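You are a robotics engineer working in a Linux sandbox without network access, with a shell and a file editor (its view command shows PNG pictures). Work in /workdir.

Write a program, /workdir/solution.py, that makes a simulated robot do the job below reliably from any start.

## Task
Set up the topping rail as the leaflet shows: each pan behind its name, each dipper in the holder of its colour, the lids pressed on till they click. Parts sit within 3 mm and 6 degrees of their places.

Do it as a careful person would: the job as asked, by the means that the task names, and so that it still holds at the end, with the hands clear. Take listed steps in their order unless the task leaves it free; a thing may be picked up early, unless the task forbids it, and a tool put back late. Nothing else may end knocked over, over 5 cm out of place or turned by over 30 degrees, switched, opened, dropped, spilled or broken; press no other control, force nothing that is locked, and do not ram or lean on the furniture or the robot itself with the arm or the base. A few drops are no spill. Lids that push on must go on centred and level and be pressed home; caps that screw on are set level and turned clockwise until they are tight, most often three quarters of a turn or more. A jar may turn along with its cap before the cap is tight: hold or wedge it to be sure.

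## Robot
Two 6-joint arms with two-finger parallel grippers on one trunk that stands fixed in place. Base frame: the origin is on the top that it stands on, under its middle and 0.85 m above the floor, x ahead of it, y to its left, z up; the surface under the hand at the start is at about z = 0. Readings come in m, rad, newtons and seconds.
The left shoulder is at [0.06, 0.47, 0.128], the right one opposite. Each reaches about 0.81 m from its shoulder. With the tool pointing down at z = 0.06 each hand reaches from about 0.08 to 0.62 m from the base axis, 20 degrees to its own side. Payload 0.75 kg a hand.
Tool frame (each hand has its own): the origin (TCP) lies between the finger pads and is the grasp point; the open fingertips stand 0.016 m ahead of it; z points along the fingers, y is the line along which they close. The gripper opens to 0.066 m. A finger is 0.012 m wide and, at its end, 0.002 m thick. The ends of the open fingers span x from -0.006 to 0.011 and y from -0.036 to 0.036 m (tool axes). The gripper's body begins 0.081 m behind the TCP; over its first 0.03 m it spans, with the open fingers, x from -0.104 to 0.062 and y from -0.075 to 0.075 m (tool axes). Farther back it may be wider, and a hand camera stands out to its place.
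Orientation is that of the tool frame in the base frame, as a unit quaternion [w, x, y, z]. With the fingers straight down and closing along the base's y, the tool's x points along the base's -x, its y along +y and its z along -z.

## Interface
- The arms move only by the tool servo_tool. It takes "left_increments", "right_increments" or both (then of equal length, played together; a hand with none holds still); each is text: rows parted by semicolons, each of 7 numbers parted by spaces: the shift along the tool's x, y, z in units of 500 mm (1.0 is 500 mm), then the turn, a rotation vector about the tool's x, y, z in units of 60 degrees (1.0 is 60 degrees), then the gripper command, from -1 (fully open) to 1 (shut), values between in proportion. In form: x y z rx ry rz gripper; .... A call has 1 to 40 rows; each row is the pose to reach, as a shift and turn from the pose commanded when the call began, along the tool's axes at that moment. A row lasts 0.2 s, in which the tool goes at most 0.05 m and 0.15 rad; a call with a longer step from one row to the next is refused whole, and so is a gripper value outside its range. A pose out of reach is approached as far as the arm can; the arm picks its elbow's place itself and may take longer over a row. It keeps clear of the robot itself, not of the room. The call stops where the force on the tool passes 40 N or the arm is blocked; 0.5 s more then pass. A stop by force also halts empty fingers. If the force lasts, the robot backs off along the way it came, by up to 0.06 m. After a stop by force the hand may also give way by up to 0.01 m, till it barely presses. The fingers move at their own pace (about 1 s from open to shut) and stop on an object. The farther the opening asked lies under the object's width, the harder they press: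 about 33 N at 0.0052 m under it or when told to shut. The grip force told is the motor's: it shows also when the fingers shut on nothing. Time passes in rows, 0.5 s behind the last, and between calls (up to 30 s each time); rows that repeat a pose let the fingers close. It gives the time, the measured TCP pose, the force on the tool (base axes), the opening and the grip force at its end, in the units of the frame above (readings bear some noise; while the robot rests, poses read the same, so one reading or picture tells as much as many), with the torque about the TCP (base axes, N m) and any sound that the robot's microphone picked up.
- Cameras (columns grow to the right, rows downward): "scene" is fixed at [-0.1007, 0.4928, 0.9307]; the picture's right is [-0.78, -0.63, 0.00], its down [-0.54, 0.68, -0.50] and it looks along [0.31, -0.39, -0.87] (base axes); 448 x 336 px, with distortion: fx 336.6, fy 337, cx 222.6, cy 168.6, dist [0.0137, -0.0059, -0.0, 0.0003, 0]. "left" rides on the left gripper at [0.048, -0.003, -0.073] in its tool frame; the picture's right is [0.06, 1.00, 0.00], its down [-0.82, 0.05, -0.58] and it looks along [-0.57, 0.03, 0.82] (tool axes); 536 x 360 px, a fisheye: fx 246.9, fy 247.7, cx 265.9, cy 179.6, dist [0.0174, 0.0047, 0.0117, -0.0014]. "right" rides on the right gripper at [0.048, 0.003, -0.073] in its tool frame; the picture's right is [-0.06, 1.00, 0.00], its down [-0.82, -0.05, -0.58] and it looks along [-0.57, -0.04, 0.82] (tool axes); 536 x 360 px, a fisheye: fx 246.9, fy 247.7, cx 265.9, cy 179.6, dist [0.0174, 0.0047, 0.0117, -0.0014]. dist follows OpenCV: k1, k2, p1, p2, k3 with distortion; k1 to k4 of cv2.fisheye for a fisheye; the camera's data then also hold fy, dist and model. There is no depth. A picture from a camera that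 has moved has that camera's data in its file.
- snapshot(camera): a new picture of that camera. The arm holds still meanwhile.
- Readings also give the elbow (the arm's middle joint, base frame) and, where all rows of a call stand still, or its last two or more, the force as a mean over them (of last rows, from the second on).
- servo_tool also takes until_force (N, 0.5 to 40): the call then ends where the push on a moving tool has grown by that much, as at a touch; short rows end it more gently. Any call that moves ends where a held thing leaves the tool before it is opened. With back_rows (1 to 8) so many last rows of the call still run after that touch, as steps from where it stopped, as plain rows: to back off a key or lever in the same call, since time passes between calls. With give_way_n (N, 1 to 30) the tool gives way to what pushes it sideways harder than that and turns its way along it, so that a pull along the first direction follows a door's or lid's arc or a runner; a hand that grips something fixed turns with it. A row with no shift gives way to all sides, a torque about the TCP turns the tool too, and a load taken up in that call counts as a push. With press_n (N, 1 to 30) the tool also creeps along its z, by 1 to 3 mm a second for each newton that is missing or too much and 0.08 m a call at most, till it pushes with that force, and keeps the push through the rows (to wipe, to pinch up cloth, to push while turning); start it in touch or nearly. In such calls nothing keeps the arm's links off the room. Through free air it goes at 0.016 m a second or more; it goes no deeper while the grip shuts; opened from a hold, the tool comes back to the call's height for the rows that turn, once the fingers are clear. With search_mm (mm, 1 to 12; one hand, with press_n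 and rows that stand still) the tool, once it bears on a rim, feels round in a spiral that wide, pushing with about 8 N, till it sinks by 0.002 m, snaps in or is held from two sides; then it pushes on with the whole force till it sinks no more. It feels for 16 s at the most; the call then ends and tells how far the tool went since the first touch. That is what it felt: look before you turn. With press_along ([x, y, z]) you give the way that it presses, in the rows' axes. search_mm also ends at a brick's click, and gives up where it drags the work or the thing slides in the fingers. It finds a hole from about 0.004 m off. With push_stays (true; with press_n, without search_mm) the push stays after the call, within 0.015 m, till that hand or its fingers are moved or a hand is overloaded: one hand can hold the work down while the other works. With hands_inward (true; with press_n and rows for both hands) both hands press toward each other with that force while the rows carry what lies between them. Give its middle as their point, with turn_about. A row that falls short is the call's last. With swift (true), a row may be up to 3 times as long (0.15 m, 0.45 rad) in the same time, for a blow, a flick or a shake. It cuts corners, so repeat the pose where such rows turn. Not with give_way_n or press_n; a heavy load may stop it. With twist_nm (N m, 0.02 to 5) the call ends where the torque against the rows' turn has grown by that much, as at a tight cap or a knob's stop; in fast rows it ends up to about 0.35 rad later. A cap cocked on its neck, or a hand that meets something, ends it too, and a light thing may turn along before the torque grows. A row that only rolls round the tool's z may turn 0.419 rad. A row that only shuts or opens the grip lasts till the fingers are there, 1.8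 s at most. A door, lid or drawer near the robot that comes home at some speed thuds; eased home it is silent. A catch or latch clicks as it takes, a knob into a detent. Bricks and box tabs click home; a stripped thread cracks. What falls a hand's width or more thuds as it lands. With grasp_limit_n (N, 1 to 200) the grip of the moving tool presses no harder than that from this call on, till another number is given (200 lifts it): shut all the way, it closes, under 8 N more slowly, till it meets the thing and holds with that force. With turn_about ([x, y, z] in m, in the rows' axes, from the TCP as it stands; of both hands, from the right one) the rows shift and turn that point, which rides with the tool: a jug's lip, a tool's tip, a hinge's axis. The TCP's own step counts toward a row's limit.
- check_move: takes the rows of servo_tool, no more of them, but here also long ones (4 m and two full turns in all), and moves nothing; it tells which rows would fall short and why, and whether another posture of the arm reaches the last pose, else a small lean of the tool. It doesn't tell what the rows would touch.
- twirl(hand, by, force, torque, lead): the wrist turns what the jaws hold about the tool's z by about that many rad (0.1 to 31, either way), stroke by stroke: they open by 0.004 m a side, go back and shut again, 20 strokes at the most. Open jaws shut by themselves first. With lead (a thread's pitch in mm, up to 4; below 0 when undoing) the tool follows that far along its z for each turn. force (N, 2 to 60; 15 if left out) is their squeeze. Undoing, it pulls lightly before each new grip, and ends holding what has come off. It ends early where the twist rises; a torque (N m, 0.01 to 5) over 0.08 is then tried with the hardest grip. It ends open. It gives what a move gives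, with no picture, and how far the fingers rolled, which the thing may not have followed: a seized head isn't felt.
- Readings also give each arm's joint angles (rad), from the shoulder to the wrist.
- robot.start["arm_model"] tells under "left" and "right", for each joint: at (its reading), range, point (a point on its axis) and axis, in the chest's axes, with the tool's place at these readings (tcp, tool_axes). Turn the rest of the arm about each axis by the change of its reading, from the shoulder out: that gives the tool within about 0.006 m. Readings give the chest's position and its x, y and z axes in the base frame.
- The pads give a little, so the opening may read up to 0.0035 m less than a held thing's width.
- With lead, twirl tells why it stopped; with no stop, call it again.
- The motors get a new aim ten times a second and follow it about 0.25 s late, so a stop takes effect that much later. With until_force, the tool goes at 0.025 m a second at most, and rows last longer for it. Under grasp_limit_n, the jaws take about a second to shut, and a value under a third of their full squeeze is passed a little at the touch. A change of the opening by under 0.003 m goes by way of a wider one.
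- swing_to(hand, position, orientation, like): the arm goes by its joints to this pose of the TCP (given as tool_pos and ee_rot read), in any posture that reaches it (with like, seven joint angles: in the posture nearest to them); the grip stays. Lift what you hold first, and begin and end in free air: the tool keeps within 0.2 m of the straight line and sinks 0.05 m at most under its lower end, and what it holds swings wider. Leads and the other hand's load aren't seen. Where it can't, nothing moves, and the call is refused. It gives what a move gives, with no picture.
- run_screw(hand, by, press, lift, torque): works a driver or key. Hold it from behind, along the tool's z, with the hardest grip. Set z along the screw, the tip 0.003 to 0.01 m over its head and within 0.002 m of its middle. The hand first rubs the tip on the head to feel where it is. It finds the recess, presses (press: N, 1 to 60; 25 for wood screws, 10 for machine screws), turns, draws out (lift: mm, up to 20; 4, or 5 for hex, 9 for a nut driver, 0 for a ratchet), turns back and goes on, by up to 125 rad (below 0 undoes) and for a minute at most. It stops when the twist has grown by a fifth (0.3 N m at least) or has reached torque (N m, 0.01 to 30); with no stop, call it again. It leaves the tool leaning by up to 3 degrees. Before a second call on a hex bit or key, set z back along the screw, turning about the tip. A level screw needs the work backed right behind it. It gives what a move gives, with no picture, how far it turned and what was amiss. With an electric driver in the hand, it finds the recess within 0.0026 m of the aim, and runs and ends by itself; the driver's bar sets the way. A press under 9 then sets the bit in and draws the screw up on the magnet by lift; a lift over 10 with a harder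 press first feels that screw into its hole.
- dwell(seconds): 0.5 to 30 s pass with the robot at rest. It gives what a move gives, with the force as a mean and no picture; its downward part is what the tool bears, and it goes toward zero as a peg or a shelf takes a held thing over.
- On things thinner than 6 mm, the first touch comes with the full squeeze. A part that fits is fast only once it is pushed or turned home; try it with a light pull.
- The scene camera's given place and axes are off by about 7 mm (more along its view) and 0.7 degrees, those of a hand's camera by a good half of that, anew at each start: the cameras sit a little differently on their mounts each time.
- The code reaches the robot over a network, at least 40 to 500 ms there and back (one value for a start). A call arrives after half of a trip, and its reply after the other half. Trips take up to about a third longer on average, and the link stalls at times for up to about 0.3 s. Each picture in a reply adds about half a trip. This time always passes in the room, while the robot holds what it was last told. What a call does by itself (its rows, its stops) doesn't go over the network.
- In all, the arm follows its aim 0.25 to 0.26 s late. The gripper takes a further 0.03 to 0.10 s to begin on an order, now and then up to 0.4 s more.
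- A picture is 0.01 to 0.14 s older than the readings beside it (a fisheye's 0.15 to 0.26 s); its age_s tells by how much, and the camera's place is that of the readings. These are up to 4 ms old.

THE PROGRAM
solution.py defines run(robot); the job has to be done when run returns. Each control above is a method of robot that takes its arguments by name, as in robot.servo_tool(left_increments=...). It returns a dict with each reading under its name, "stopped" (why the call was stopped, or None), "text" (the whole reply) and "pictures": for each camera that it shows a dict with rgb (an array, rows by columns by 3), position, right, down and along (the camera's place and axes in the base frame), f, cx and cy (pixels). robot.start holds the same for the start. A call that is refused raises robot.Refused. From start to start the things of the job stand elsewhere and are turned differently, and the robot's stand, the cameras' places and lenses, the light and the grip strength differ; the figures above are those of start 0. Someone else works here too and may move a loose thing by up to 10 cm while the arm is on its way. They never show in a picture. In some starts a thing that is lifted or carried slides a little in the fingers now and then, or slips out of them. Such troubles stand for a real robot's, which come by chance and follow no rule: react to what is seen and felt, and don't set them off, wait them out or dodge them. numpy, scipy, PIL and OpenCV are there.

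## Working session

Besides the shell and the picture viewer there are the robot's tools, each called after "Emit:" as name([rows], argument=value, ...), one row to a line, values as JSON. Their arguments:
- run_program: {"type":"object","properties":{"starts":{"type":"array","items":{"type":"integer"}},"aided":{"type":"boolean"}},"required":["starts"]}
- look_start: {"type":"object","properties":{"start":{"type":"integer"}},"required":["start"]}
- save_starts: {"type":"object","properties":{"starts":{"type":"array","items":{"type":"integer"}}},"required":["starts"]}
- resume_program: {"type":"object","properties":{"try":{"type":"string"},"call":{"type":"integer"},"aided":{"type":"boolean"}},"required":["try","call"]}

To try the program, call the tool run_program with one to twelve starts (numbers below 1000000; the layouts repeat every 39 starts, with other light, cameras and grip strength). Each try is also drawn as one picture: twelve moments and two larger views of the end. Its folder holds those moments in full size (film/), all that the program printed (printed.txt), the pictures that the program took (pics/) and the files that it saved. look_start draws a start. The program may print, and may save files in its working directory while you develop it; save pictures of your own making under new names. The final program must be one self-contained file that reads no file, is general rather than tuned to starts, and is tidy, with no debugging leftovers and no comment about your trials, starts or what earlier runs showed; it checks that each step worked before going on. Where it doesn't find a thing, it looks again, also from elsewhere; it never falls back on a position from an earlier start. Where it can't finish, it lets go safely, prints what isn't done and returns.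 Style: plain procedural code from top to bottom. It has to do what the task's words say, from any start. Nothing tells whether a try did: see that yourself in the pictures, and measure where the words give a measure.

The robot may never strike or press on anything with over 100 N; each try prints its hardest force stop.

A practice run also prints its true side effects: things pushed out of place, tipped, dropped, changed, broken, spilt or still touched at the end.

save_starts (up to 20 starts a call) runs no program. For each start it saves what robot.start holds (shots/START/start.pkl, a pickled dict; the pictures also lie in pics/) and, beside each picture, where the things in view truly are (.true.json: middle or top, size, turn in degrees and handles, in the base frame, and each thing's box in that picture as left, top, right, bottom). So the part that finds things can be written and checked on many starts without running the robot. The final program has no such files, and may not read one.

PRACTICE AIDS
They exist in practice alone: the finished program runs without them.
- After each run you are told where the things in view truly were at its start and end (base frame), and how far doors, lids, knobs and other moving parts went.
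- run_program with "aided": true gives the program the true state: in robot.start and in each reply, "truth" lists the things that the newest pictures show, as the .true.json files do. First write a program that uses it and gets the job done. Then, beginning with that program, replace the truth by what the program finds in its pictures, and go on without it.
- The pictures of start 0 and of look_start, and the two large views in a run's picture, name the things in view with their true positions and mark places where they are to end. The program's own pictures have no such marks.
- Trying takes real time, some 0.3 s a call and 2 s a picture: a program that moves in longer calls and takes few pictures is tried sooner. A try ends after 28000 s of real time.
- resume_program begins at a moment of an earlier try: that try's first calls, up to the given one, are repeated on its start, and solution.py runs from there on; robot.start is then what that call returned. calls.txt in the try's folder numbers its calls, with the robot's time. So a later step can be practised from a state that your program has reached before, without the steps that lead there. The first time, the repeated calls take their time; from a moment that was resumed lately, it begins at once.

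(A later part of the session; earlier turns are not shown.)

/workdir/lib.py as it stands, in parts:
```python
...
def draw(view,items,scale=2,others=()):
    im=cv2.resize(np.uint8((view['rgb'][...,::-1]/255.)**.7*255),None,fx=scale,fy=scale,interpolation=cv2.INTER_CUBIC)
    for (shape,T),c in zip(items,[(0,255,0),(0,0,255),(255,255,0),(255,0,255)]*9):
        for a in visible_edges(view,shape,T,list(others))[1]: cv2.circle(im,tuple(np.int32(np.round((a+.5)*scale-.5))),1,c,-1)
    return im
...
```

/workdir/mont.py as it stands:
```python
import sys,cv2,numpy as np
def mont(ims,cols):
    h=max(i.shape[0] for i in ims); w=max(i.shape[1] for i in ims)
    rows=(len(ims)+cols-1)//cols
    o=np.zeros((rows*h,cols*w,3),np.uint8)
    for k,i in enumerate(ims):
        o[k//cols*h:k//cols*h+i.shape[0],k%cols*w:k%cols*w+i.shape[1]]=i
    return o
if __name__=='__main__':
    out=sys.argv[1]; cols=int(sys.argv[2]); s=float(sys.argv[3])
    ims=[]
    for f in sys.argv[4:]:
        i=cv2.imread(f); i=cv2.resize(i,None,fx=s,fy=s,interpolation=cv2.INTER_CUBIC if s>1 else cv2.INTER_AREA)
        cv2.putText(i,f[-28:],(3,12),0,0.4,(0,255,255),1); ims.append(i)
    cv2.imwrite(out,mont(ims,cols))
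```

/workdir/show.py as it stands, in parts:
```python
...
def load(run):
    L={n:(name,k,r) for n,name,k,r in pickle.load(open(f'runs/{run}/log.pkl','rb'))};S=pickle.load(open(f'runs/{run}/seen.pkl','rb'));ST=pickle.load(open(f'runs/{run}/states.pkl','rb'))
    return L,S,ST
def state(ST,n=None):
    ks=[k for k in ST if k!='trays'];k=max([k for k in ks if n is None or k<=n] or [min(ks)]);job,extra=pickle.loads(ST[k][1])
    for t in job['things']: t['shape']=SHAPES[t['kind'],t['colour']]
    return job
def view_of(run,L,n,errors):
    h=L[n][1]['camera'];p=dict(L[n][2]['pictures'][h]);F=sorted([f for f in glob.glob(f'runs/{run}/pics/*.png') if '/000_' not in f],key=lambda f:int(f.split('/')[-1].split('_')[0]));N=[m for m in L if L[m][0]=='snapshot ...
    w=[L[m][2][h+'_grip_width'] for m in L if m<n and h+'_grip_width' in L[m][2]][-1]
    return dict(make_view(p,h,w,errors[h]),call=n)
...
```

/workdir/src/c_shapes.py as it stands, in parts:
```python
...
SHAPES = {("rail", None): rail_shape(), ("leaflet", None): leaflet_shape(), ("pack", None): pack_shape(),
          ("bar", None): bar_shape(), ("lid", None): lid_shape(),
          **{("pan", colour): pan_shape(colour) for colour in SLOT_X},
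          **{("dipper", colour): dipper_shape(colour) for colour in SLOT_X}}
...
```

```bash
cd /workdir && cat show.py lib.py && cat runs/015_start42/printed.txt | head; tail -3 runs/015_start42/calls.txt; free -m; nproc
```

```text
from lib import *
def load(run):
    L={n:(name,k,r) for n,name,k,r in pickle.load(open(f'runs/{run}/log.pkl','rb'))};S=pickle.load(open(f'runs/{run}/seen.pkl','rb'));ST=pickle.load(open(f'runs/{run}/states.pkl','rb'))
    return L,S,ST
def state(ST,n=None):
    ks=[k for k in ST if k!='trays'];k=max([k for k in ks if n is None or k<=n] or [min(ks)]);job,extra=pickle.loads(ST[k][1])
    for t in job['things']: t['shape']=SHAPES[t['kind'],t['colour']]
    return job
def view_of(run,L,n,errors):
    h=L[n][1]['camera'];p=dict(L[n][2]['pictures'][h]);F=sorted([f for f in glob.glob(f'runs/{run}/pics/*.png') if '/000_' not in f],key=lambda f:int(f.split('/')[-1].split('_')[0]));N=[m for m in L if L[m][0]=='snapshot'];p['rgb']=cv2.imread(F[N.index(n)-len(N)])[...,::-1].copy()
    w=[L[m][2][h+'_grip_width'] for m in L if m<n and h+'_grip_width' in L[m][2]][-1]
    return dict(make_view(p,h,w,errors[h]),call=n)
def crop(im,v,items,scale,size):
    c=to_pixels(v,v['camera'],carry(items[-1][1],items[-1][0]['hull']).mean(0))*scale
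    x=int(np.clip(c[0]-size[0]/2,0,im.shape[1]-size[0]));y=int(np.clip(c[1]-size[1]/2,0,im.shape[0]-size[1]));return im[y:y+size[1],x:x+size[0]]
if __name__=='__main__':
    run=sys.argv[1];L,S,ST=load(run);job=state(ST);ims=[];sc=float(sys.argv[2])
    for n in map(int,sys.argv[3:]):
        v=view_of(run,L,abs(n),job['errors']);items=sorted([(SHAPES[k],T) for c,_,k,T in S if c==n],key=lambda i:i[0] is not RAIL)
        im=draw(v,items,sc)
        if sc>1.6: im=crop(im,v,items,sc,(600,450)) if items else im[:450,int(268*sc)-300:int(268*sc)+300]
        im=im.copy();cv2.putText(im,str(n),(3,14),0,.5,(0,255,255),1);ims.append(im)
    cv2.imwrite('v/a.png',mont(ims,min(len(ims),3 if sc>1.6 or sc<=1.1 else 2)))
import pickle,glob,time,sys
import kin,data,ba
from mont import mont
for f in sorted(glob.glob('src/*.py')): exec(compile(open(f).read(),f,'exec'))
np.set_printoptions(precision=2,suppress=True,linewidth=200)
def key_of(t):
    n=t['name']
    if 'pitcher' in n or not any(k in n for k in ('rail','pan','ice pack','support bar','dipper')): return None
    if 'leaflet' in n: return ('leaflet',None)
    if 'lid' in n: return ('lid',None)
    if 'pan' in n: return ('pan',{'t':'black','m':'yellow','r':'red'}[n[0]])
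    return ({'topping rail':'rail','ice pack':'pack','support bar':'bar','dipper':'dipper'}[n],None)
def truth_pose(t):
    T=flat(t['centre'][0],t['centre'][1],t['foot_top_z'][0],np.radians(t['yaw']));return T@pose({'pack':(-.003,0,0),'dipper':(0,-.002,0),'leaflet':(0,-.0965,0)}.get(key_of(t)[0],(0,0,0)))
def truths(V):
    O=[]
    for v in V:
        for t in v['truth'] or []:
            if key_of(t) and all(np.linalg.norm(truth_pose(t)[:3,3]-o[1][:3,3])>.005 for o in O): O.append((key_of(t),truth_pose(t)))
    return O
def draw(view,items,scale=2,others=()):
    im=cv2.resize(np.uint8((view['rgb'][...,::-1]/255.)**.7*255),None,fx=scale,fy=scale,interpolation=cv2.INTER_CUBIC)
    for (shape,T),c in zip(items,[(0,255,0),(0,0,255),(255,255,0),(255,0,255)]*9):
        for a in visible_edges(view,shape,T,list(others))[1]: cv2.circle(im,tuple(np.int32(np.round((a+.5)*scale-.5))),1,c,-1)
    return im
def note(*a):
    if VERB: print(*a)
VERB=True
83 172.2 s snapshot
84 175.0 s servo_tool
85 175.1 s snapshot
               total        used        free      shared  buff/cache   available
Mem:            3984         318        3715          13         148        3665
Swap:              0           0           0
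2
```

```bash
cd /workdir && export OMP_NUM_THREADS=1 OPENBLAS_NUM_THREADS=1 && python3 show.py 015_start41 1.1 372 375 377 417 420 423 463 466 469
```

```text
(no output)
```

View /workdir/v/a.png

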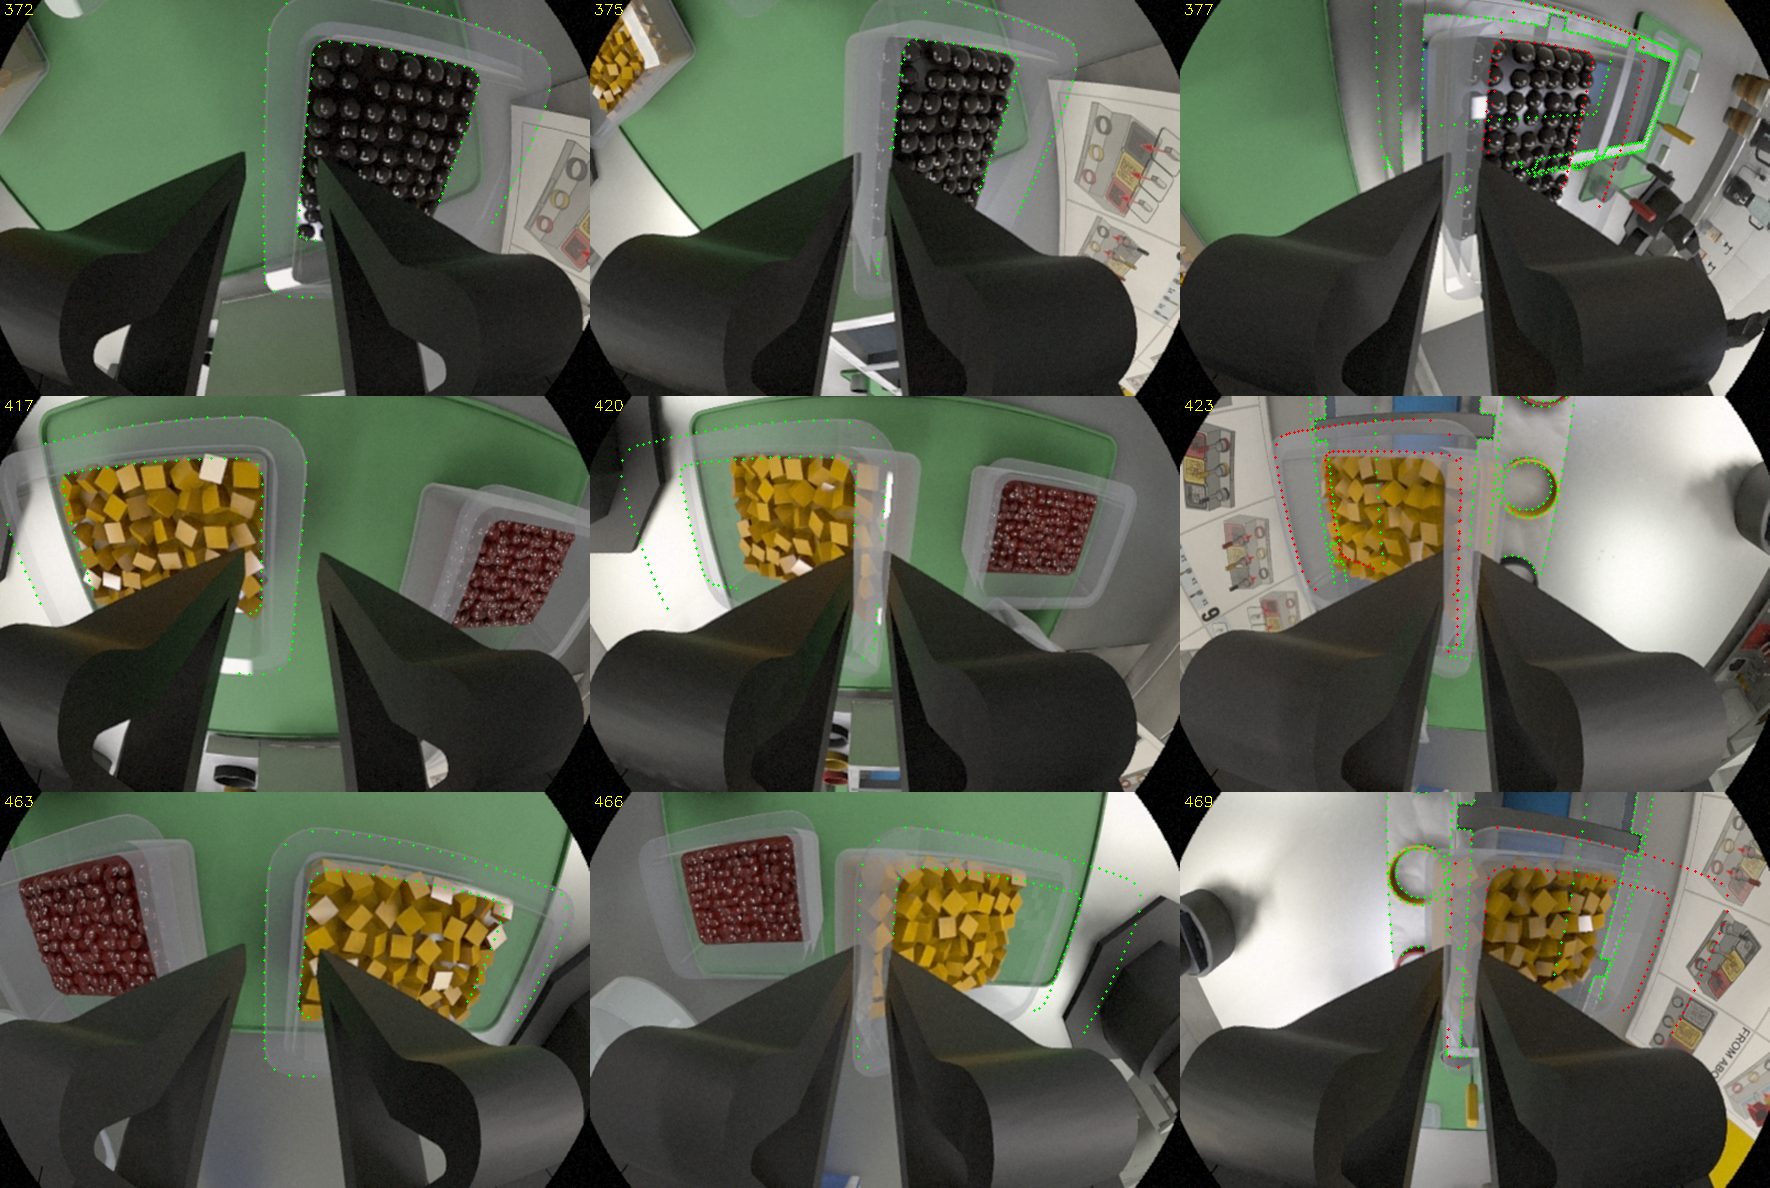

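```bash
cd /workdir && for s in 46 58; do echo == $s; grep -E "MOVE pan|hold pan|shut 0.0(09|10)" runs/015_start$s/notes.txt | cut -c1-150 | head -12; done; for s in 4 46; do echo == 014 $s; grep -E "MOVE pan|hold pan|shut 0.0(09|10)" runs/014_start$s/notes.txt | cut -c1-150 | head -22; done
```

```text
== 46
MOVE pan left call 249 [453.3 200.1   4.8] to [-90.   27.3  35.5] tool [ 2.5 49.3 57. ] [ 0.  0. -1.]
shut 0.0095 33.3
hold pan 263 0.44 0.69 [  -1.7    5.     5.  -100.   -58.9    5.3]
hold pan 263 0.69 0.78 [  3.9   5.5   5.  -93.9  40.1   6.4]
hold pan 265 0.66 0.68 [ -0.1   0.5   0.5 -12.4   0.3  -1.1]
hold pan 265 0.68 0.67 [  -5.7    0.3    0.3  -17.7 -101.     6.5]
hold pan 275 0.42 0.67 [ -0.7   4.4   4.5 -78.9  -7.6   5.9]
hold pan 275 0.65 0.70 [  -1.2    4.8    7.1 -107.5  -14.9    6.2]
MOVE pan left call 281 [453.  201.    6.2] to [-90.   27.3  35.5] tool [-2.5 49.3 57. ] [ 0.  0. -1.]
shut 0.0092 33.2
hold pan 294 0.43 0.50 [ -0.6  -5.    7.3 112.5 -13.3  -1.2]
hold pan 294 0.50 0.64 [ -0.5 -12.5   8.  208.9 -10.3   2.6]
== 58
MOVE pan left call 346 [433.3 400.    4.2] to [90.  27.3 35.5] tool [ 2.5 49.3 57. ] [ 0.  0. -1.]
shut 0.0093 33.0
hold pan 359 0.22 0.47 [   0.2    6.3    7.6 -130.    -9.1    2.7]
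hold pan 359 0.47 0.67 [  -6.1   24.9   29.7 -563.9 -104.5   14.5]
hold pan 362 0.57 0.64 [ 0.5 -2.3 -2.1 32.5 -7.8  5.6]
hold pan 362 0.64 0.70 [ -0.6  -3.1  -4.2  39.3 -35.6  32.9]
hold pan 368 0.57 0.66 [ -2.4  -0.1  -0.7   2.4 -46.    5.8]
hold pan 368 0.58 0.73 [  -3.3    7.1    5.7 -123.1   42.   -47.5]
hold pan 373 0.65 0.69 [ -1.9   0.8   1.1 -11.4 -25.5  -5.7]
hold pan 376 0.51 0.65 [-2.1  0.2 -0.5 -1.9 -9.3 -5.3]
hold pan 376 0.57 0.69 [  0.5   1.2  -4.3 -25.6  30.8   2.7]
hold pan 385 0.51 0.62 [ -3.6  -4.8  -1.4  61.4 -42.8  -6.5]
== 014 4
MOVE pan left call 196 [395.3 303.9   5.8] to [-90.7  27.3  35.5] tool [-39.3  -2.5  60. ] [ 0.  0. -1.]
shut 0.0101 33.0
hold pan 209 0.48 0.64 [  1.3  -2.2   4.   44.   21.2 -12.8]
hold pan 211 0.58 0.72 [ 0.6 -2.  -0.6 20.  15.1 -3.2]
hold pan 214 0.69 0.72 [ -0.6  -0.2  -1.1  -5.  -12.7   3.3]
hold pan 221 0.64 0.80 [ -0.4  -1.4  -1.7 -11.  -17.2  -8.7]
hold pan 225 0.73 0.75 [ 0.   0.2  0.5 -9.6 -1.5  4.1]
MOVE pan left call 230 [238.2 441.5   5.4] to [ 0.  27.3 35.5] tool [-39.3  -2.5  60. ] [ 0.  0. -1.]
shut 0.0101 32.7
hold pan 241 0.46 0.65 [ 0.7 -1.8  3.3 34.2  8.1 -6. ]
hold pan 244 0.57 0.68 [ -0.6   1.8   0.8 -18.8 -19.5  10.8]
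hold pan 247 0.65 0.71 [  0.5   1.    0.9 -18.3  20.2  -9.7]
hold pan 254 0.43 0.62 [  1.4  -2.6   1.2  28.5  12.2 -11.7]
hold pan 257 0.61 0.65 [ -0.4   1.   -0.2 -18.1 -21.3  -4.8]
MOVE pan left call 262 [393.3 434.2   5.8] to [90.7 27.3 35.5] tool [ 8.8 49.3 60. ] [-0.4  0.  -0.9]
shut 0.0097 32.6
hold pan 274 0.41 0.82 [ -0.5   3.6   3.2 -48.   24.6 -22.5]
hold pan 277 0.79 0.81 [  0.    0.6  -0.  -10.5   3.9  -4.3]
hold pan 280 0.81 0.81 [-0.   0.2  0.1 -3.4 -0.8 -1.3]
hold pan 285 0.78 0.78 [-0.   0.2  0.4  2.   4.1 -0.1]
== 014 46
MOVE pan left call 233 [452.8 199.9   4.9] to [-90.7  27.3  35.5] tool [-39.3   2.5  60. ] [ 0.  0. -1.]
shut 0.0099 33.3
hold pan 248 0.57 0.83 [  0.8   3.2   1.7 -41.4  19.   -3.2]
hold pan 251 0.75 0.82 [ -0.4   0.6  -0.8 -25.1 -15.1   6.2]
hold pan 254 0.82 0.84 [  0.2   0.4  -0.2 -11.9   7.9   2.5]
hold pan 258 0.80 0.82 [ 0.1  0.4 -0.1 -7.7  5.4 -2.6]
MOVE pan left call 263 [281.5 319.    5.6] to [ 0.  27.3 35.5] tool [ -4.2 -49.3  62.1] [ 0.4  0.  -0.9]
shut 0.0099 32.2
hold pan 273 0.30 0.67 [  2.   -1.8   2.   26.   -9.2 -18.2]
hold pan 276 0.57 0.64 [ 1.  -1.3 -0.4 17.2  9.9 -1.9]
hold pan 280 0.63 0.67 [ 0.3 -0.7 -0.3  4.8  3.4  0.5]
hold pan 282 0.58 0.61 [  0.1  -0.4  -0.2 -13.8  -2.   -8.9]
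MOVE pan left call 287 [436.4 328.4   5.5] to [90.7 27.3 35.5] tool [11.4 49.3 59. ] [-0.6  0.  -0.8]
shut 0.0097 32.4
hold pan 298 0.54 0.86 [ -0.1   1.8   1.2 -26.    3.3 -11.7]
hold pan 301 0.67 0.71 [  0.    0.8   0.   -7.8  10.8 -10.2]
hold pan 308 0.69 0.70 [-0.2  0.2  0.6 -5.4 -0.2 -1.5]
hold pan 315 0.23 0.72 [ -5.7   3.9   6.6 -67.6 -12.4 -35.7]
```

```bash
cd /workdir && echo == 40; grep -vE "cand|^cal|^  went" runs/015_start40/notes.txt | cut -c1-200 | awk '/MOVE bar/{p++} p>=2' | head -60; echo == 67;  grep -vE "cand|^cal|^  went" runs/015_start67/notes.txt | cut -c1-200 | awk '/MOVE bar/{p++} p>=1' | head -60
```

```text
== 40
MOVE bar right call 191 [ 289.1 -338.1    7. ] to [-45.   27.3  71. ] tool [  0.  -21.5  20. ] [ 0.  0. -1.]
locate bar 195 0.74 [ -0.3  -0.1  -0.5  -0.5  -0.5 -12.9] [ 288.8 -338.2    6.5]
  settle 196 [-1.2 -1.7  0.5 -4.2 -3.2  0.1] [ 0.2 -7.   6.3 -6.4 -0.2  3.9]
  settle 197 [-0.1  0.1  0.6 -1.6  2.6  1.9] [ 0.6  0.4 -3.1 -0.3  5.7 -1.2]
locate bar 198 0.71 [  0.    0.9  -0.5   4.3  -0.5 -19.4] [ 289.1 -337.2    6.5]
  down [-0.8  0.4  0.7  1.2  5.5  4.9]
locate bar 200 0.69 [ 0.1 -0.1 -0.1  2.6  0.1  2. ] [ 289.2 -337.3    6.4]
shut 0.0129 31.1
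hold bar 203 0.65 0.66 [ -0.2   0.2   1.1   0.6 -16.7 -13.1]
hold bar 203 0.66 0.85 [ -1.5  -0.1   3.9  28.8 -58.5 -32.3]
hold bar 206 0.80 0.79 [-0.2 -0.   0.2  1.3 -3.9  2.2]
rail 206 0.86 [-0.5  0.3  0.4  0.3  1.1  2.3]
line up 0 [ -1.3  -3.2 -19.   -5.7  10.4   2.8]
  settle 207 [-1.6 -1.4  2.  -0.4  3.1  0.6] [ 0.1 -9.9 11.8  2.3  0.3 -0.2]
  settle 208 [-0.5 -0.5  0.9  3.6 -1.3  2.3] [-0.1 -9.3 14.   0.8 -8.5 -2.2]
  settle 209 [-0.2 -0.4  0.3  5.  -2.7 -1.5] [ -0.5  -9.3  16.    0.7 -12.3   1.2]
hold bar 210 0.80 0.80 [ 0.  -0.1 -0.   0.9  0.8  3.4]
rail 210 0.85 [-0.2  0.1  0.2 -0.2  0.9 -0.6]
line up 1 [-1.  -0.6  0.2  4.6 -4.1 -2.9]
  settle 211 [-0.3 -0.5  0.2  5.9 -4.8 -2.2] [  0.1 -12.4  21.8  -0.3 -17.    2.5]
  settle 212 [-0.8 -0.3 -2.1 -4.7  7.4  4.2] [-0.1  5.  -1.9  3.1  5.  -4.3]
  settle 213 [ 0.1 -0.7 -0.5 -2.2  1.3 -1.3] [-0.8  0.   1.6 -0.1  0.9  0.5]
  settle 214 [ 0.2 -0.1 -0.5  2.  -0.1  1.7] [-0.6 -1.8  4.9  0.8 -4.8 -2.2]
hold bar 215 0.78 0.80 [  1.3  -0.1   0.    0.5 -20.5   3.2]
rail 215 0.85 [ 0.3 -0.   0.3 -0.3  1.3  0.1]
line up 2 [-0.1 -0.2 -0.5  0.   1.5  2. ]
  down [  0.5  -0.4  -6.5 -11.2   5.5  -2. ] [-4.5, -3.3, 1.4]
RETRY bar 217
hold bar 220 0.74 0.82 [ -2.1   0.   -0.2   0.4 -14.5   1.5]
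rail 220 0.85 [-0.  -0.2  0.5  0.4  1.3  0.5]
line up 0 [ -1.8  -3.7 -17.8 -18.5   5.2   8.7]
  settle 221 [-1.4 -2.3  2.   0.   2.2 -0.7] [ -0.9 -15.5  22.    1.8  -5.4   0.1]
  settle 222 [-1.4 -1.  -0.4 -2.5  8.1  0.3] [-0.9 -2.5  6.4  5.1  2.7 -0.7]
  settle 223 [-1.4 -0.7 -0.5 -2.4  5.7  5. ] [ 0.3 -2.5  6.6  2.9  1.  -4.6]
  settle 224 [ 0.1  0.4 -0.4  1.4 -1.9 -0.4] [ 0.5 -0.7  2.6 -0.7 -4.2  0.9]
hold bar 225 0.74 0.77 [-0.4 -0.1  1.2 -0.6 -3.2  4.3]
rail 225 0.84 [-0.3  0.3  0.4 -0.6  1.1 -0.6]
line up 1 [-0.3  0.6 -0.6  2.4 -2.1 -1. ]
  down [ -0.2  -0.3  -5.7 -10.    4.1  -4.9] [12.2, 17.7, 7.2]
RETRY bar 227
hold bar 230 0.82 0.83 [ -0.3   0.   -0.1   0.  -10.9  -0.3]
rail 230 0.85 [ 0.5 -0.1  0.6  0.2  0.3  0.1]
line up 0 [ -1.5  -1.9 -19.  -15.8   4.2  -1. ]
  settle 231 [-2.1 -1.4  3.2  3.3 -1.4  1. ] [  1.4 -19.6  25.5   0.9  -9.6   0.7]
  settle 232 [-1.5 -1.7 -1.1 -4.8  4.9  3.7] [ 0.1 -8.  19.   1.  -4.6 -3.4]
  settle 233 [-0.2 -1.4 -1.3 -3.2  9.  -5. ] [-3.4  1.4  2.1  5.8  4.1  1.8]
  settle 234 [-0.2 -0.7  0.9 -2.1 -0.5  5.3] [ 0.4 -2.7  2.2 -2.   1.6 -5.1]
  settle 235 [-0.8  0.6 -2.4 -0.7 -2.4  0.1] [  2.7  -1.8  11.5  -2.1 -10.6   2.7]
  settle 236 [-0.4 -0.1  0.1 -0.6  0.5 -0.4] [ 0.5 -1.2  1.8  0.2 -0.   0.9]
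hold bar 237 0.77 0.82 [-0.1 -0.2  1.7  0.3 20.3  5.5]
rail 237 0.82 [-0.3  0.1  0.5 -0.   1.  -0.5]
line up 1 [-0.7  0.1 -0.2 -1.3  1.3 -1.3]
  down [ -0.2   0.2  -5.4 -10.6   6.1  -2.2] [11.4, 17.8, 4.9]
RETRY bar 239
hold bar 242 0.80 0.81 [ -0.2   0.1  -0.5   0.1 -12.2  -1.9]
rail 242 0.85 [ 0.1 -0.1  0.6  0.2  0.2  0.7]
line up 0 [ -1.7  -1.4 -19.2 -19.2   3.7  -1.7]
  settle 243 [-1.6 -2.2  0.9  2.1  7.1 -2.1] [ -2.5 -17.9  30.3   7.5 -11.1   0.9]
  settle 244 [-1.5 -2.1 -1.3 -9.1  8.1  3.3] [-0.6 -4.6 13.7  1.4  1.8 -3.8]
  settle 245 [-1.3 -0.6  0.2 -3.6 -0.6  1. ] [ 2.1 -6.  10.6 -2.2 -3.   1. ]
== 67
MOVE bar right call 167 [ 211.6 -370.4    5.9] to [-45.   27.3  71. ] tool [ 0.   2.5 20. ] [ 0.  0. -1.]
locate bar 170 0.68 [-0.2 -0.1 -0.4 -0.2 -0.5  1.9] [ 211.3 -370.4    5.6]
  settle 171 [-0.2 -2.  -0.1 -4.1 -1.7 -5.2] [-3.7 -4.3  3.7 -5.3  1.5  4.6]
  settle 172 [-0.8 -0.6  0.2  1.8 -1.4  2.8] [-1.3 -6.2  3.8  0.9  0.1 -4.6]
locate bar 173 0.66 [-0.1  0.3 -0.4 -0.3  0.3  1.9] [ 211.4 -370.1    5.5]
  down [-1.7 -1.3 -0.2  0.7  0.6  3.9]
locate bar 175 0.71 [-0.4 -0.1 -0.2 -0.6  3.6  2.2] [ 211.  -370.2    5.3]
shut 0.0129 31.4
hold bar 178 0.70 0.83 [  0.6  -0.3   1.1  -1.3 -43.6  -5.3]
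hold bar 181 0.62 0.81 [  1.    0.8   0.3   1.5 -18.2   3.1]
rail 181 0.86 [0.  0.5 0.  0.1 0.2 2.6]
line up 0 [  1.2  -1.4 -20.  -23.6  11.3   1.6]
  settle 182 [-1.8 -1.8 -1.3  1.1  7.4 -2.9] [-0.8 -8.4 18.6  7.4 -8.8  1.7]
  settle 183 [-0.8  0.1 -1.8 -3.7  4.   4.4] [ 0.6  4.  -0.8  2.3  1.6 -3.9]
  settle 184 [ -0.8  -1.1  -3.6 -10.9   3.6   1. ] [ 0.8  5.9  2.2 -0.4  3.3 -0.1]
  settle 185 [ 0.8 -0.1 -0.5  1.4  0.2 -0.7] [-1.8  0.2  1.3  0.6 -2.8 -1.2]
  settle 186 [-1.1  0.4  2.   6.6 -3.4  3.8] [ 2.7 -6.9  4.9 -0.9 -5.4 -1. ]
  settle 187 [-0.1  0.  -0.6 -0.2 -0.9  1. ] [ 0.6  0.2  1.7 -1.  -2.2 -0.4]
hold bar 188 0.78 0.78 [ 0.   0.2 -0.1  0.2 -2.2  1.5]
rail 188 0.86 [-0.1 -0.   0.1 -0.3 -0.3 -0.6]
line up 1 [-0.3  0.2 -0.5 -0.5 -0.6  1.3]
  down [ 0.2  0.1 -0.7 -0.6 -1.3 -0. ] [0.8, 1.3, 5.0]
rail 193 0.88 [ 0.1 -0.1  0.2 -0.2 -0.3  0.4]
rail 196 0.84 [ 0.1 -0.4  0.4 -1.5  0.4 -1.3]
rail 198 0.86 [ 0.  -0.4  0.1  0.9 -0.4  1. ]
rail 201 0.87 [ 0.4 -0.8  0.3 -0.5  0.2 -2.2]
RESULT bar 201 4 0.88 [ 0.   0.2  0.2  0.2 -0.4 -5.1] 0.88 [  0.2   0.    0.3   3.7 -20.4  -5.2]
plan bar [1.8]
MOVE bar right call 201 [  67.  -345.     0.7] to [45.  27.3 71. ] tool [  0.  -35.4  19. ] [-0.   0.6 -0.8]
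locate bar 205 0.83 [-0.5  0.4  0.2  0.  -0.2 -2.3] [  66.5 -344.5    0.8]
  settle 206 [ -2.5  -0.5 -56.    0.1  15.2  -2.8] [   0.6  166.9   91.5   -8.4 -250.3  101.7]
  settle 207 [ -4.6   0.8 -56.5  -4.1  27.1  -8.6] [  -8.5  171.7   83.9   -0.6 -256.7   94.6]
  settle 208 [ -6.2   2.3 -56.8  -1.4  34.    2.8] [  -5.4  171.4   81.8   -2.7 -264.    88.4]
  settle 209 [ -8.6   3.4 -57.3   1.3  38.5   7.9] [   0.3  175.9   77.8   -1.4 -269.2   90.4]
TROUBLE 209 the right hand doesn't get to its goal
plan bar [2.]
MOVE bar right call 212 [  66.5 -344.5    0.8] to [45.  27.3 71. ] tool [  0.  -35.4  19. ] [-0.   0.6 -0.8]
locate bar 215 0.82 [-0.2  0.   0.1  0.   0.1 -4. ] [  66.3 -344.5    0.9]
  settle 216 [ -0.3  -1.9 -65.2  -1.4  17.8 -13.1] [  -8.9  180.8  115.3   -6.  -286.5  115.4]
  settle 217 [ -4.    0.4 -60.9  -1.5  28.4   7.6] [  -0.5  173.2   99.2   -5.7 -277.    95.8]
  settle 218 [ -6.    1.4 -58.7   2.5  32.7   2.4] [   0.4  172.3   88.8   -2.5 -270.2   98.3]
  settle 219 [ -8.1   2.9 -57.   -1.2  36.5   7.4] [  -0.2  175.1   78.3   -0.8 -266.2   88.5]
TROUBLE 219 the right hand doesn't get to its goal
plan bar [2.1]
MOVE bar right call 222 [  66.3 -344.5    0.9] to [45.  27.3 71. ] tool [ -0.  -31.4  21.9] [ 0.   0.6 -0.8]
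locate bar 226 0.80 [-0.9 -0.7 -0.1 -0.5  0.5 -9. ] [  65.4 -345.3    0.8]
  settle 227 [  0.7  -2.3 -65.1  -0.6  18.4  -7.1] [  -8.4  171.3  122.5   -7.3 -286.7  110.5]
  settle 228 [ -4.2  -0.2 -62.3  -2.7  27.3   0.3] [  -1.2  176.   103.7   -0.8 -279.9  103. ]
  settle 229 [ -6.6   1.3 -59.2   1.4  33.5   7.7] [   4.1  171.1   92.4   -0.6 -272.6   97.2]
  settle 230 [ -7.5   3.2 -57.8   4.2  37.7   6.4] [  -0.9  171.2   84.5   -1.7 -271.4   92.6]
TROUBLE 230 the right hand doesn't get to its goal
plan bar [2.2]
MOVE bar right call 233 [  65.4 -345.3    0.8] to [45.  27.3 71. ] tool [  0.  -23.4  19. ] [-0.   0.6 -0.8]
locate bar 237 0.85 [ 1.  -0.   0.1 -0.  -0.  -9.8] [  66.4 -345.3    0.9]
  settle 238 [ -1.   -2.4 -66.5   0.4  19.2 -13.5] [  -5.4  186.6  120.6   -5.5 -295.2  127.7]
  settle 239 [ -4.4  -0.1 -62.7   2.7  27.9  -6.7] [  -1.7  183.6  104.    -3.  -286.4  118.3]
  settle 240 [ -6.5   1.8 -60.5   1.8  34.2   3.3] [   0.1  182.    93.5   -2.6 -282.4  105.9]
  settle 241 [ -7.8   3.1 -57.7   2.   36.6   3.3] [  -1.   180.1   82.5   -1.6 -273.    99.8]
TROUBLE 241 the right hand doesn't get to its goal
plan bar [2.1]
```

```bash
cd /workdir && export OMP_NUM_THREADS=1 OPENBLAS_NUM_THREADS=1 && python3 - <<'E'
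from show import *
L,S,ST=load('015_start67')
for n in (204,206,207): print(n,L[n][0],L[n][2]['text'][:100].replace('\n','|'), '...', [l for l in L[n][2]['text'].split('\n') if 'right' in l or ':' not in l or 'short' in l or 'reach' in l], L[n][2]['stopped'])
print(L[206][2].keys())
E
python3 show.py 015_start40 2 203 215 217 225 227 239
```

```text
204 servo_tool time: 565.6|left_tool_pos: [0.2685, 0.4677, 0.2679]|left_ee_rot: [0.011, -0.008, 1.0, -0.019]|left_f ... ['right_tool_pos: [0.0368, -0.3452, 0.1041]', 'right_ee_rot: [0.026, 0.946, -0.036, 0.32]', 'right_force: [1.2, -1.1, 0.9]', 'right_mean force: [0.2, -1.27, 1.32]', 'right_moment: [-0.14, -0.11, -0.08]', 'right_grip_width: 0.03', 'right_finger_force: 0.1', 'right_joint angles: [2.374, -0.356, 0.0, 2.52, -0.377, 1.531, -0.569]', 'right_elbow: [0.095, -0.504, 0.4301]', "right joints allow a turn about the tool's z of: [0.0, -2.269]"] None
206 servo_tool time: 568.0|left_tool_pos: [0.2685, 0.4677, 0.2679]|left_ee_rot: [0.011, -0.008, 1.0, -0.019]|left_f ... ['right_tool_pos: [0.0368, -0.3451, 0.1041]', 'right_ee_rot: [0.026, 0.946, -0.036, 0.32]', 'right_force: [0.1, -1.3, 1.2]', 'right_moment: [-0.14, -0.12, -0.07]', 'right_grip_width: 0.03', 'right_finger_force: 0.0', 'right_joint angles: [2.374, -0.356, 0.0, 2.52, -0.379, 1.531, -0.569]', 'right_elbow: [0.095, -0.504, 0.4301]', "right hand out of reach, approached as far as the arm can: row 1 (row 1: the arm would meet the robot's body; short by 0.004 m and 0.0 rad)", "right joints allow a turn about the tool's z of: [0.0, -2.269]"] None
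207 servo_tool time: 571.3|left_tool_pos: [0.2685, 0.4677, 0.2679]|left_ee_rot: [0.011, -0.008, 1.0, -0.019]|left_f ... ['right_tool_pos: [0.0389, -0.3464, 0.1046]', 'right_ee_rot: [0.023, 0.945, -0.034, 0.326]', 'right_force: [0.2, -1.3, 4.0]', 'right_moment: [-0.2, -0.17, -0.11]', 'right_grip_width: 0.03', 'right_finger_force: 0.0', 'right_joint angles: [2.382, -0.361, 0.0, 2.525, -0.386, 1.538, -0.564]', 'right_elbow: [0.0961, -0.505, 0.4299]', "right hand out of reach, approached as far as the arm can: row 9 (row 9: the arm would meet the robot's body; short by 0.003 m and 0.0 rad)", "right joints allow a turn about the tool's z of: [0.0, -2.094]"] None
dict_keys(['stopped', 'text', 'time', 'left_tool_pos', 'left_ee_rot', 'left_force', 'left_moment', 'left_grip_width', 'left_finger_force', 'left_joint angles', 'left_elbow', 'right_tool_pos', 'right_ee_rot', 'right_force', 'right_moment', 'right_grip_width', 'right_finger_force', 'right_joint angles', 'right_elbow', 'right hand out of reach, approached as far as the arm can', "right joints allow a turn about the tool's z of", 'chest position', 'chest axes', 'truth', 'pictures'])
```

View /workdir/v/a.png

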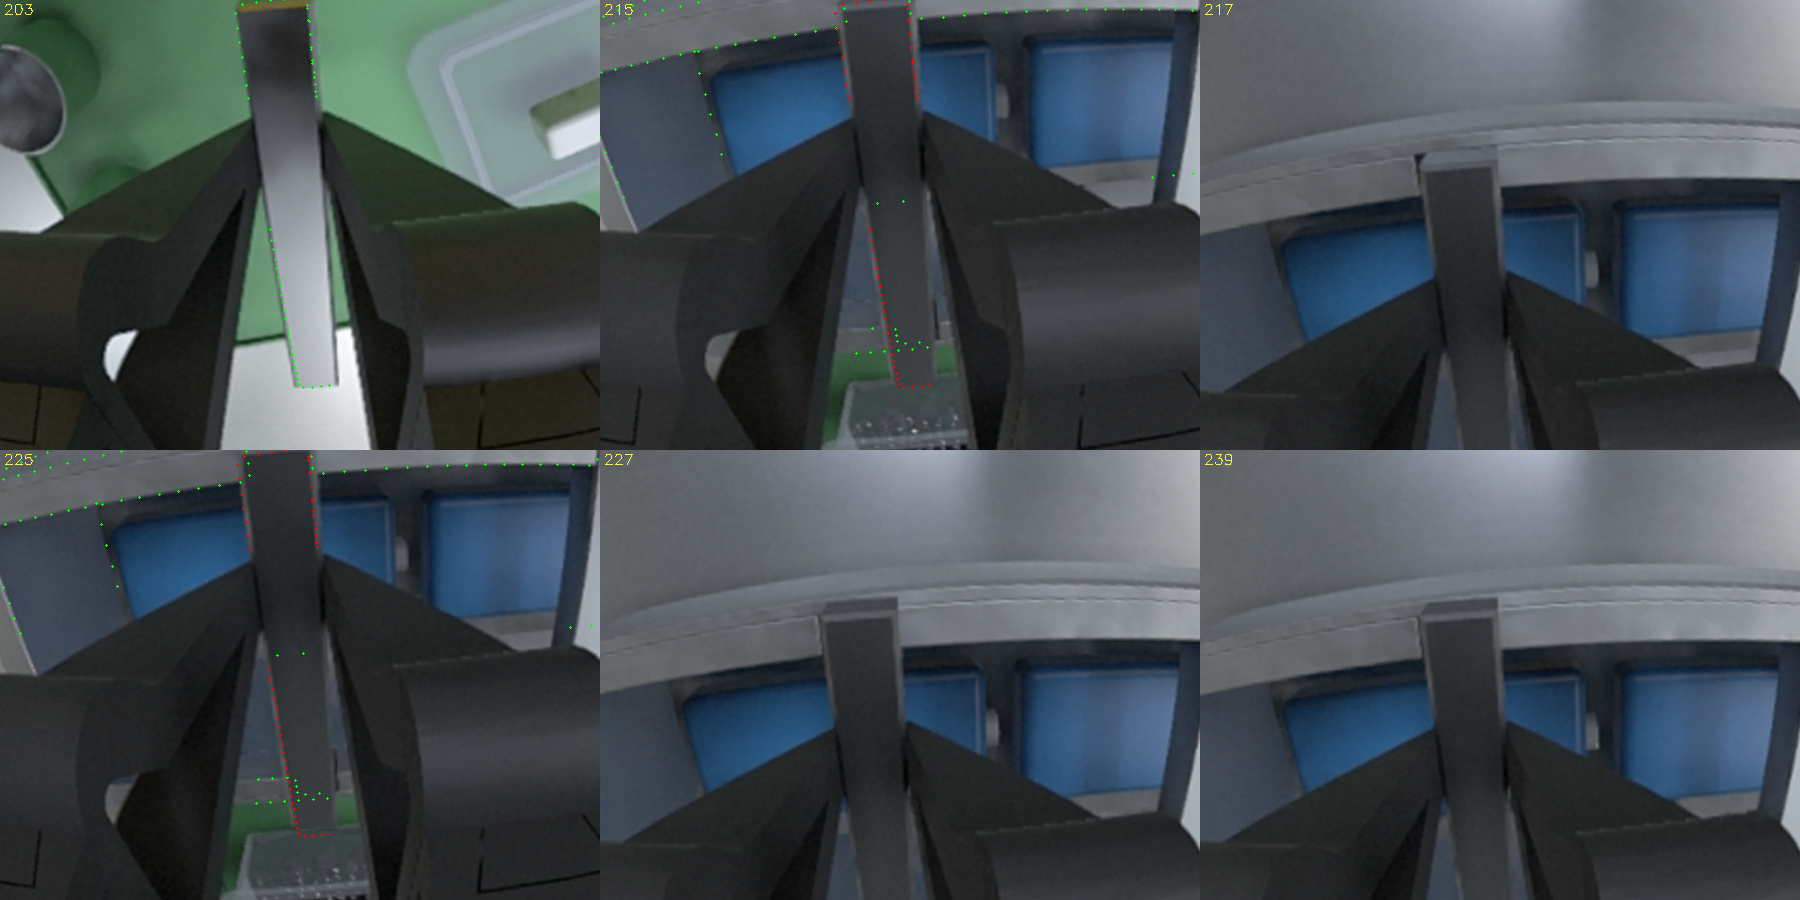

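```bash
cd /workdir && export OMP_NUM_THREADS=1 OPENBLAS_NUM_THREADS=1 && python3 - <<'E'
from show import *
run='015_start40'
L,S,ST=load(run);job=state(ST);ims=[]
for n in (198,200,203,206,215,227):
    v=view_of(run,L,n,job['errors']);items=[(SHAPES[k],T) for c,_,k,T in S if c==n and k[0]=='bar']
    im=draw(v,[],5);im2=draw(v,items,5)
    ims.append(im2[50*5:330*5,225*5:305*5]);cv2.putText(ims[-1],str(n),(3,14),0,.5,(0,255,255),1)
cv2.imwrite('v/a.png',np.hstack(ims))
E
```

```text
(no output)
```

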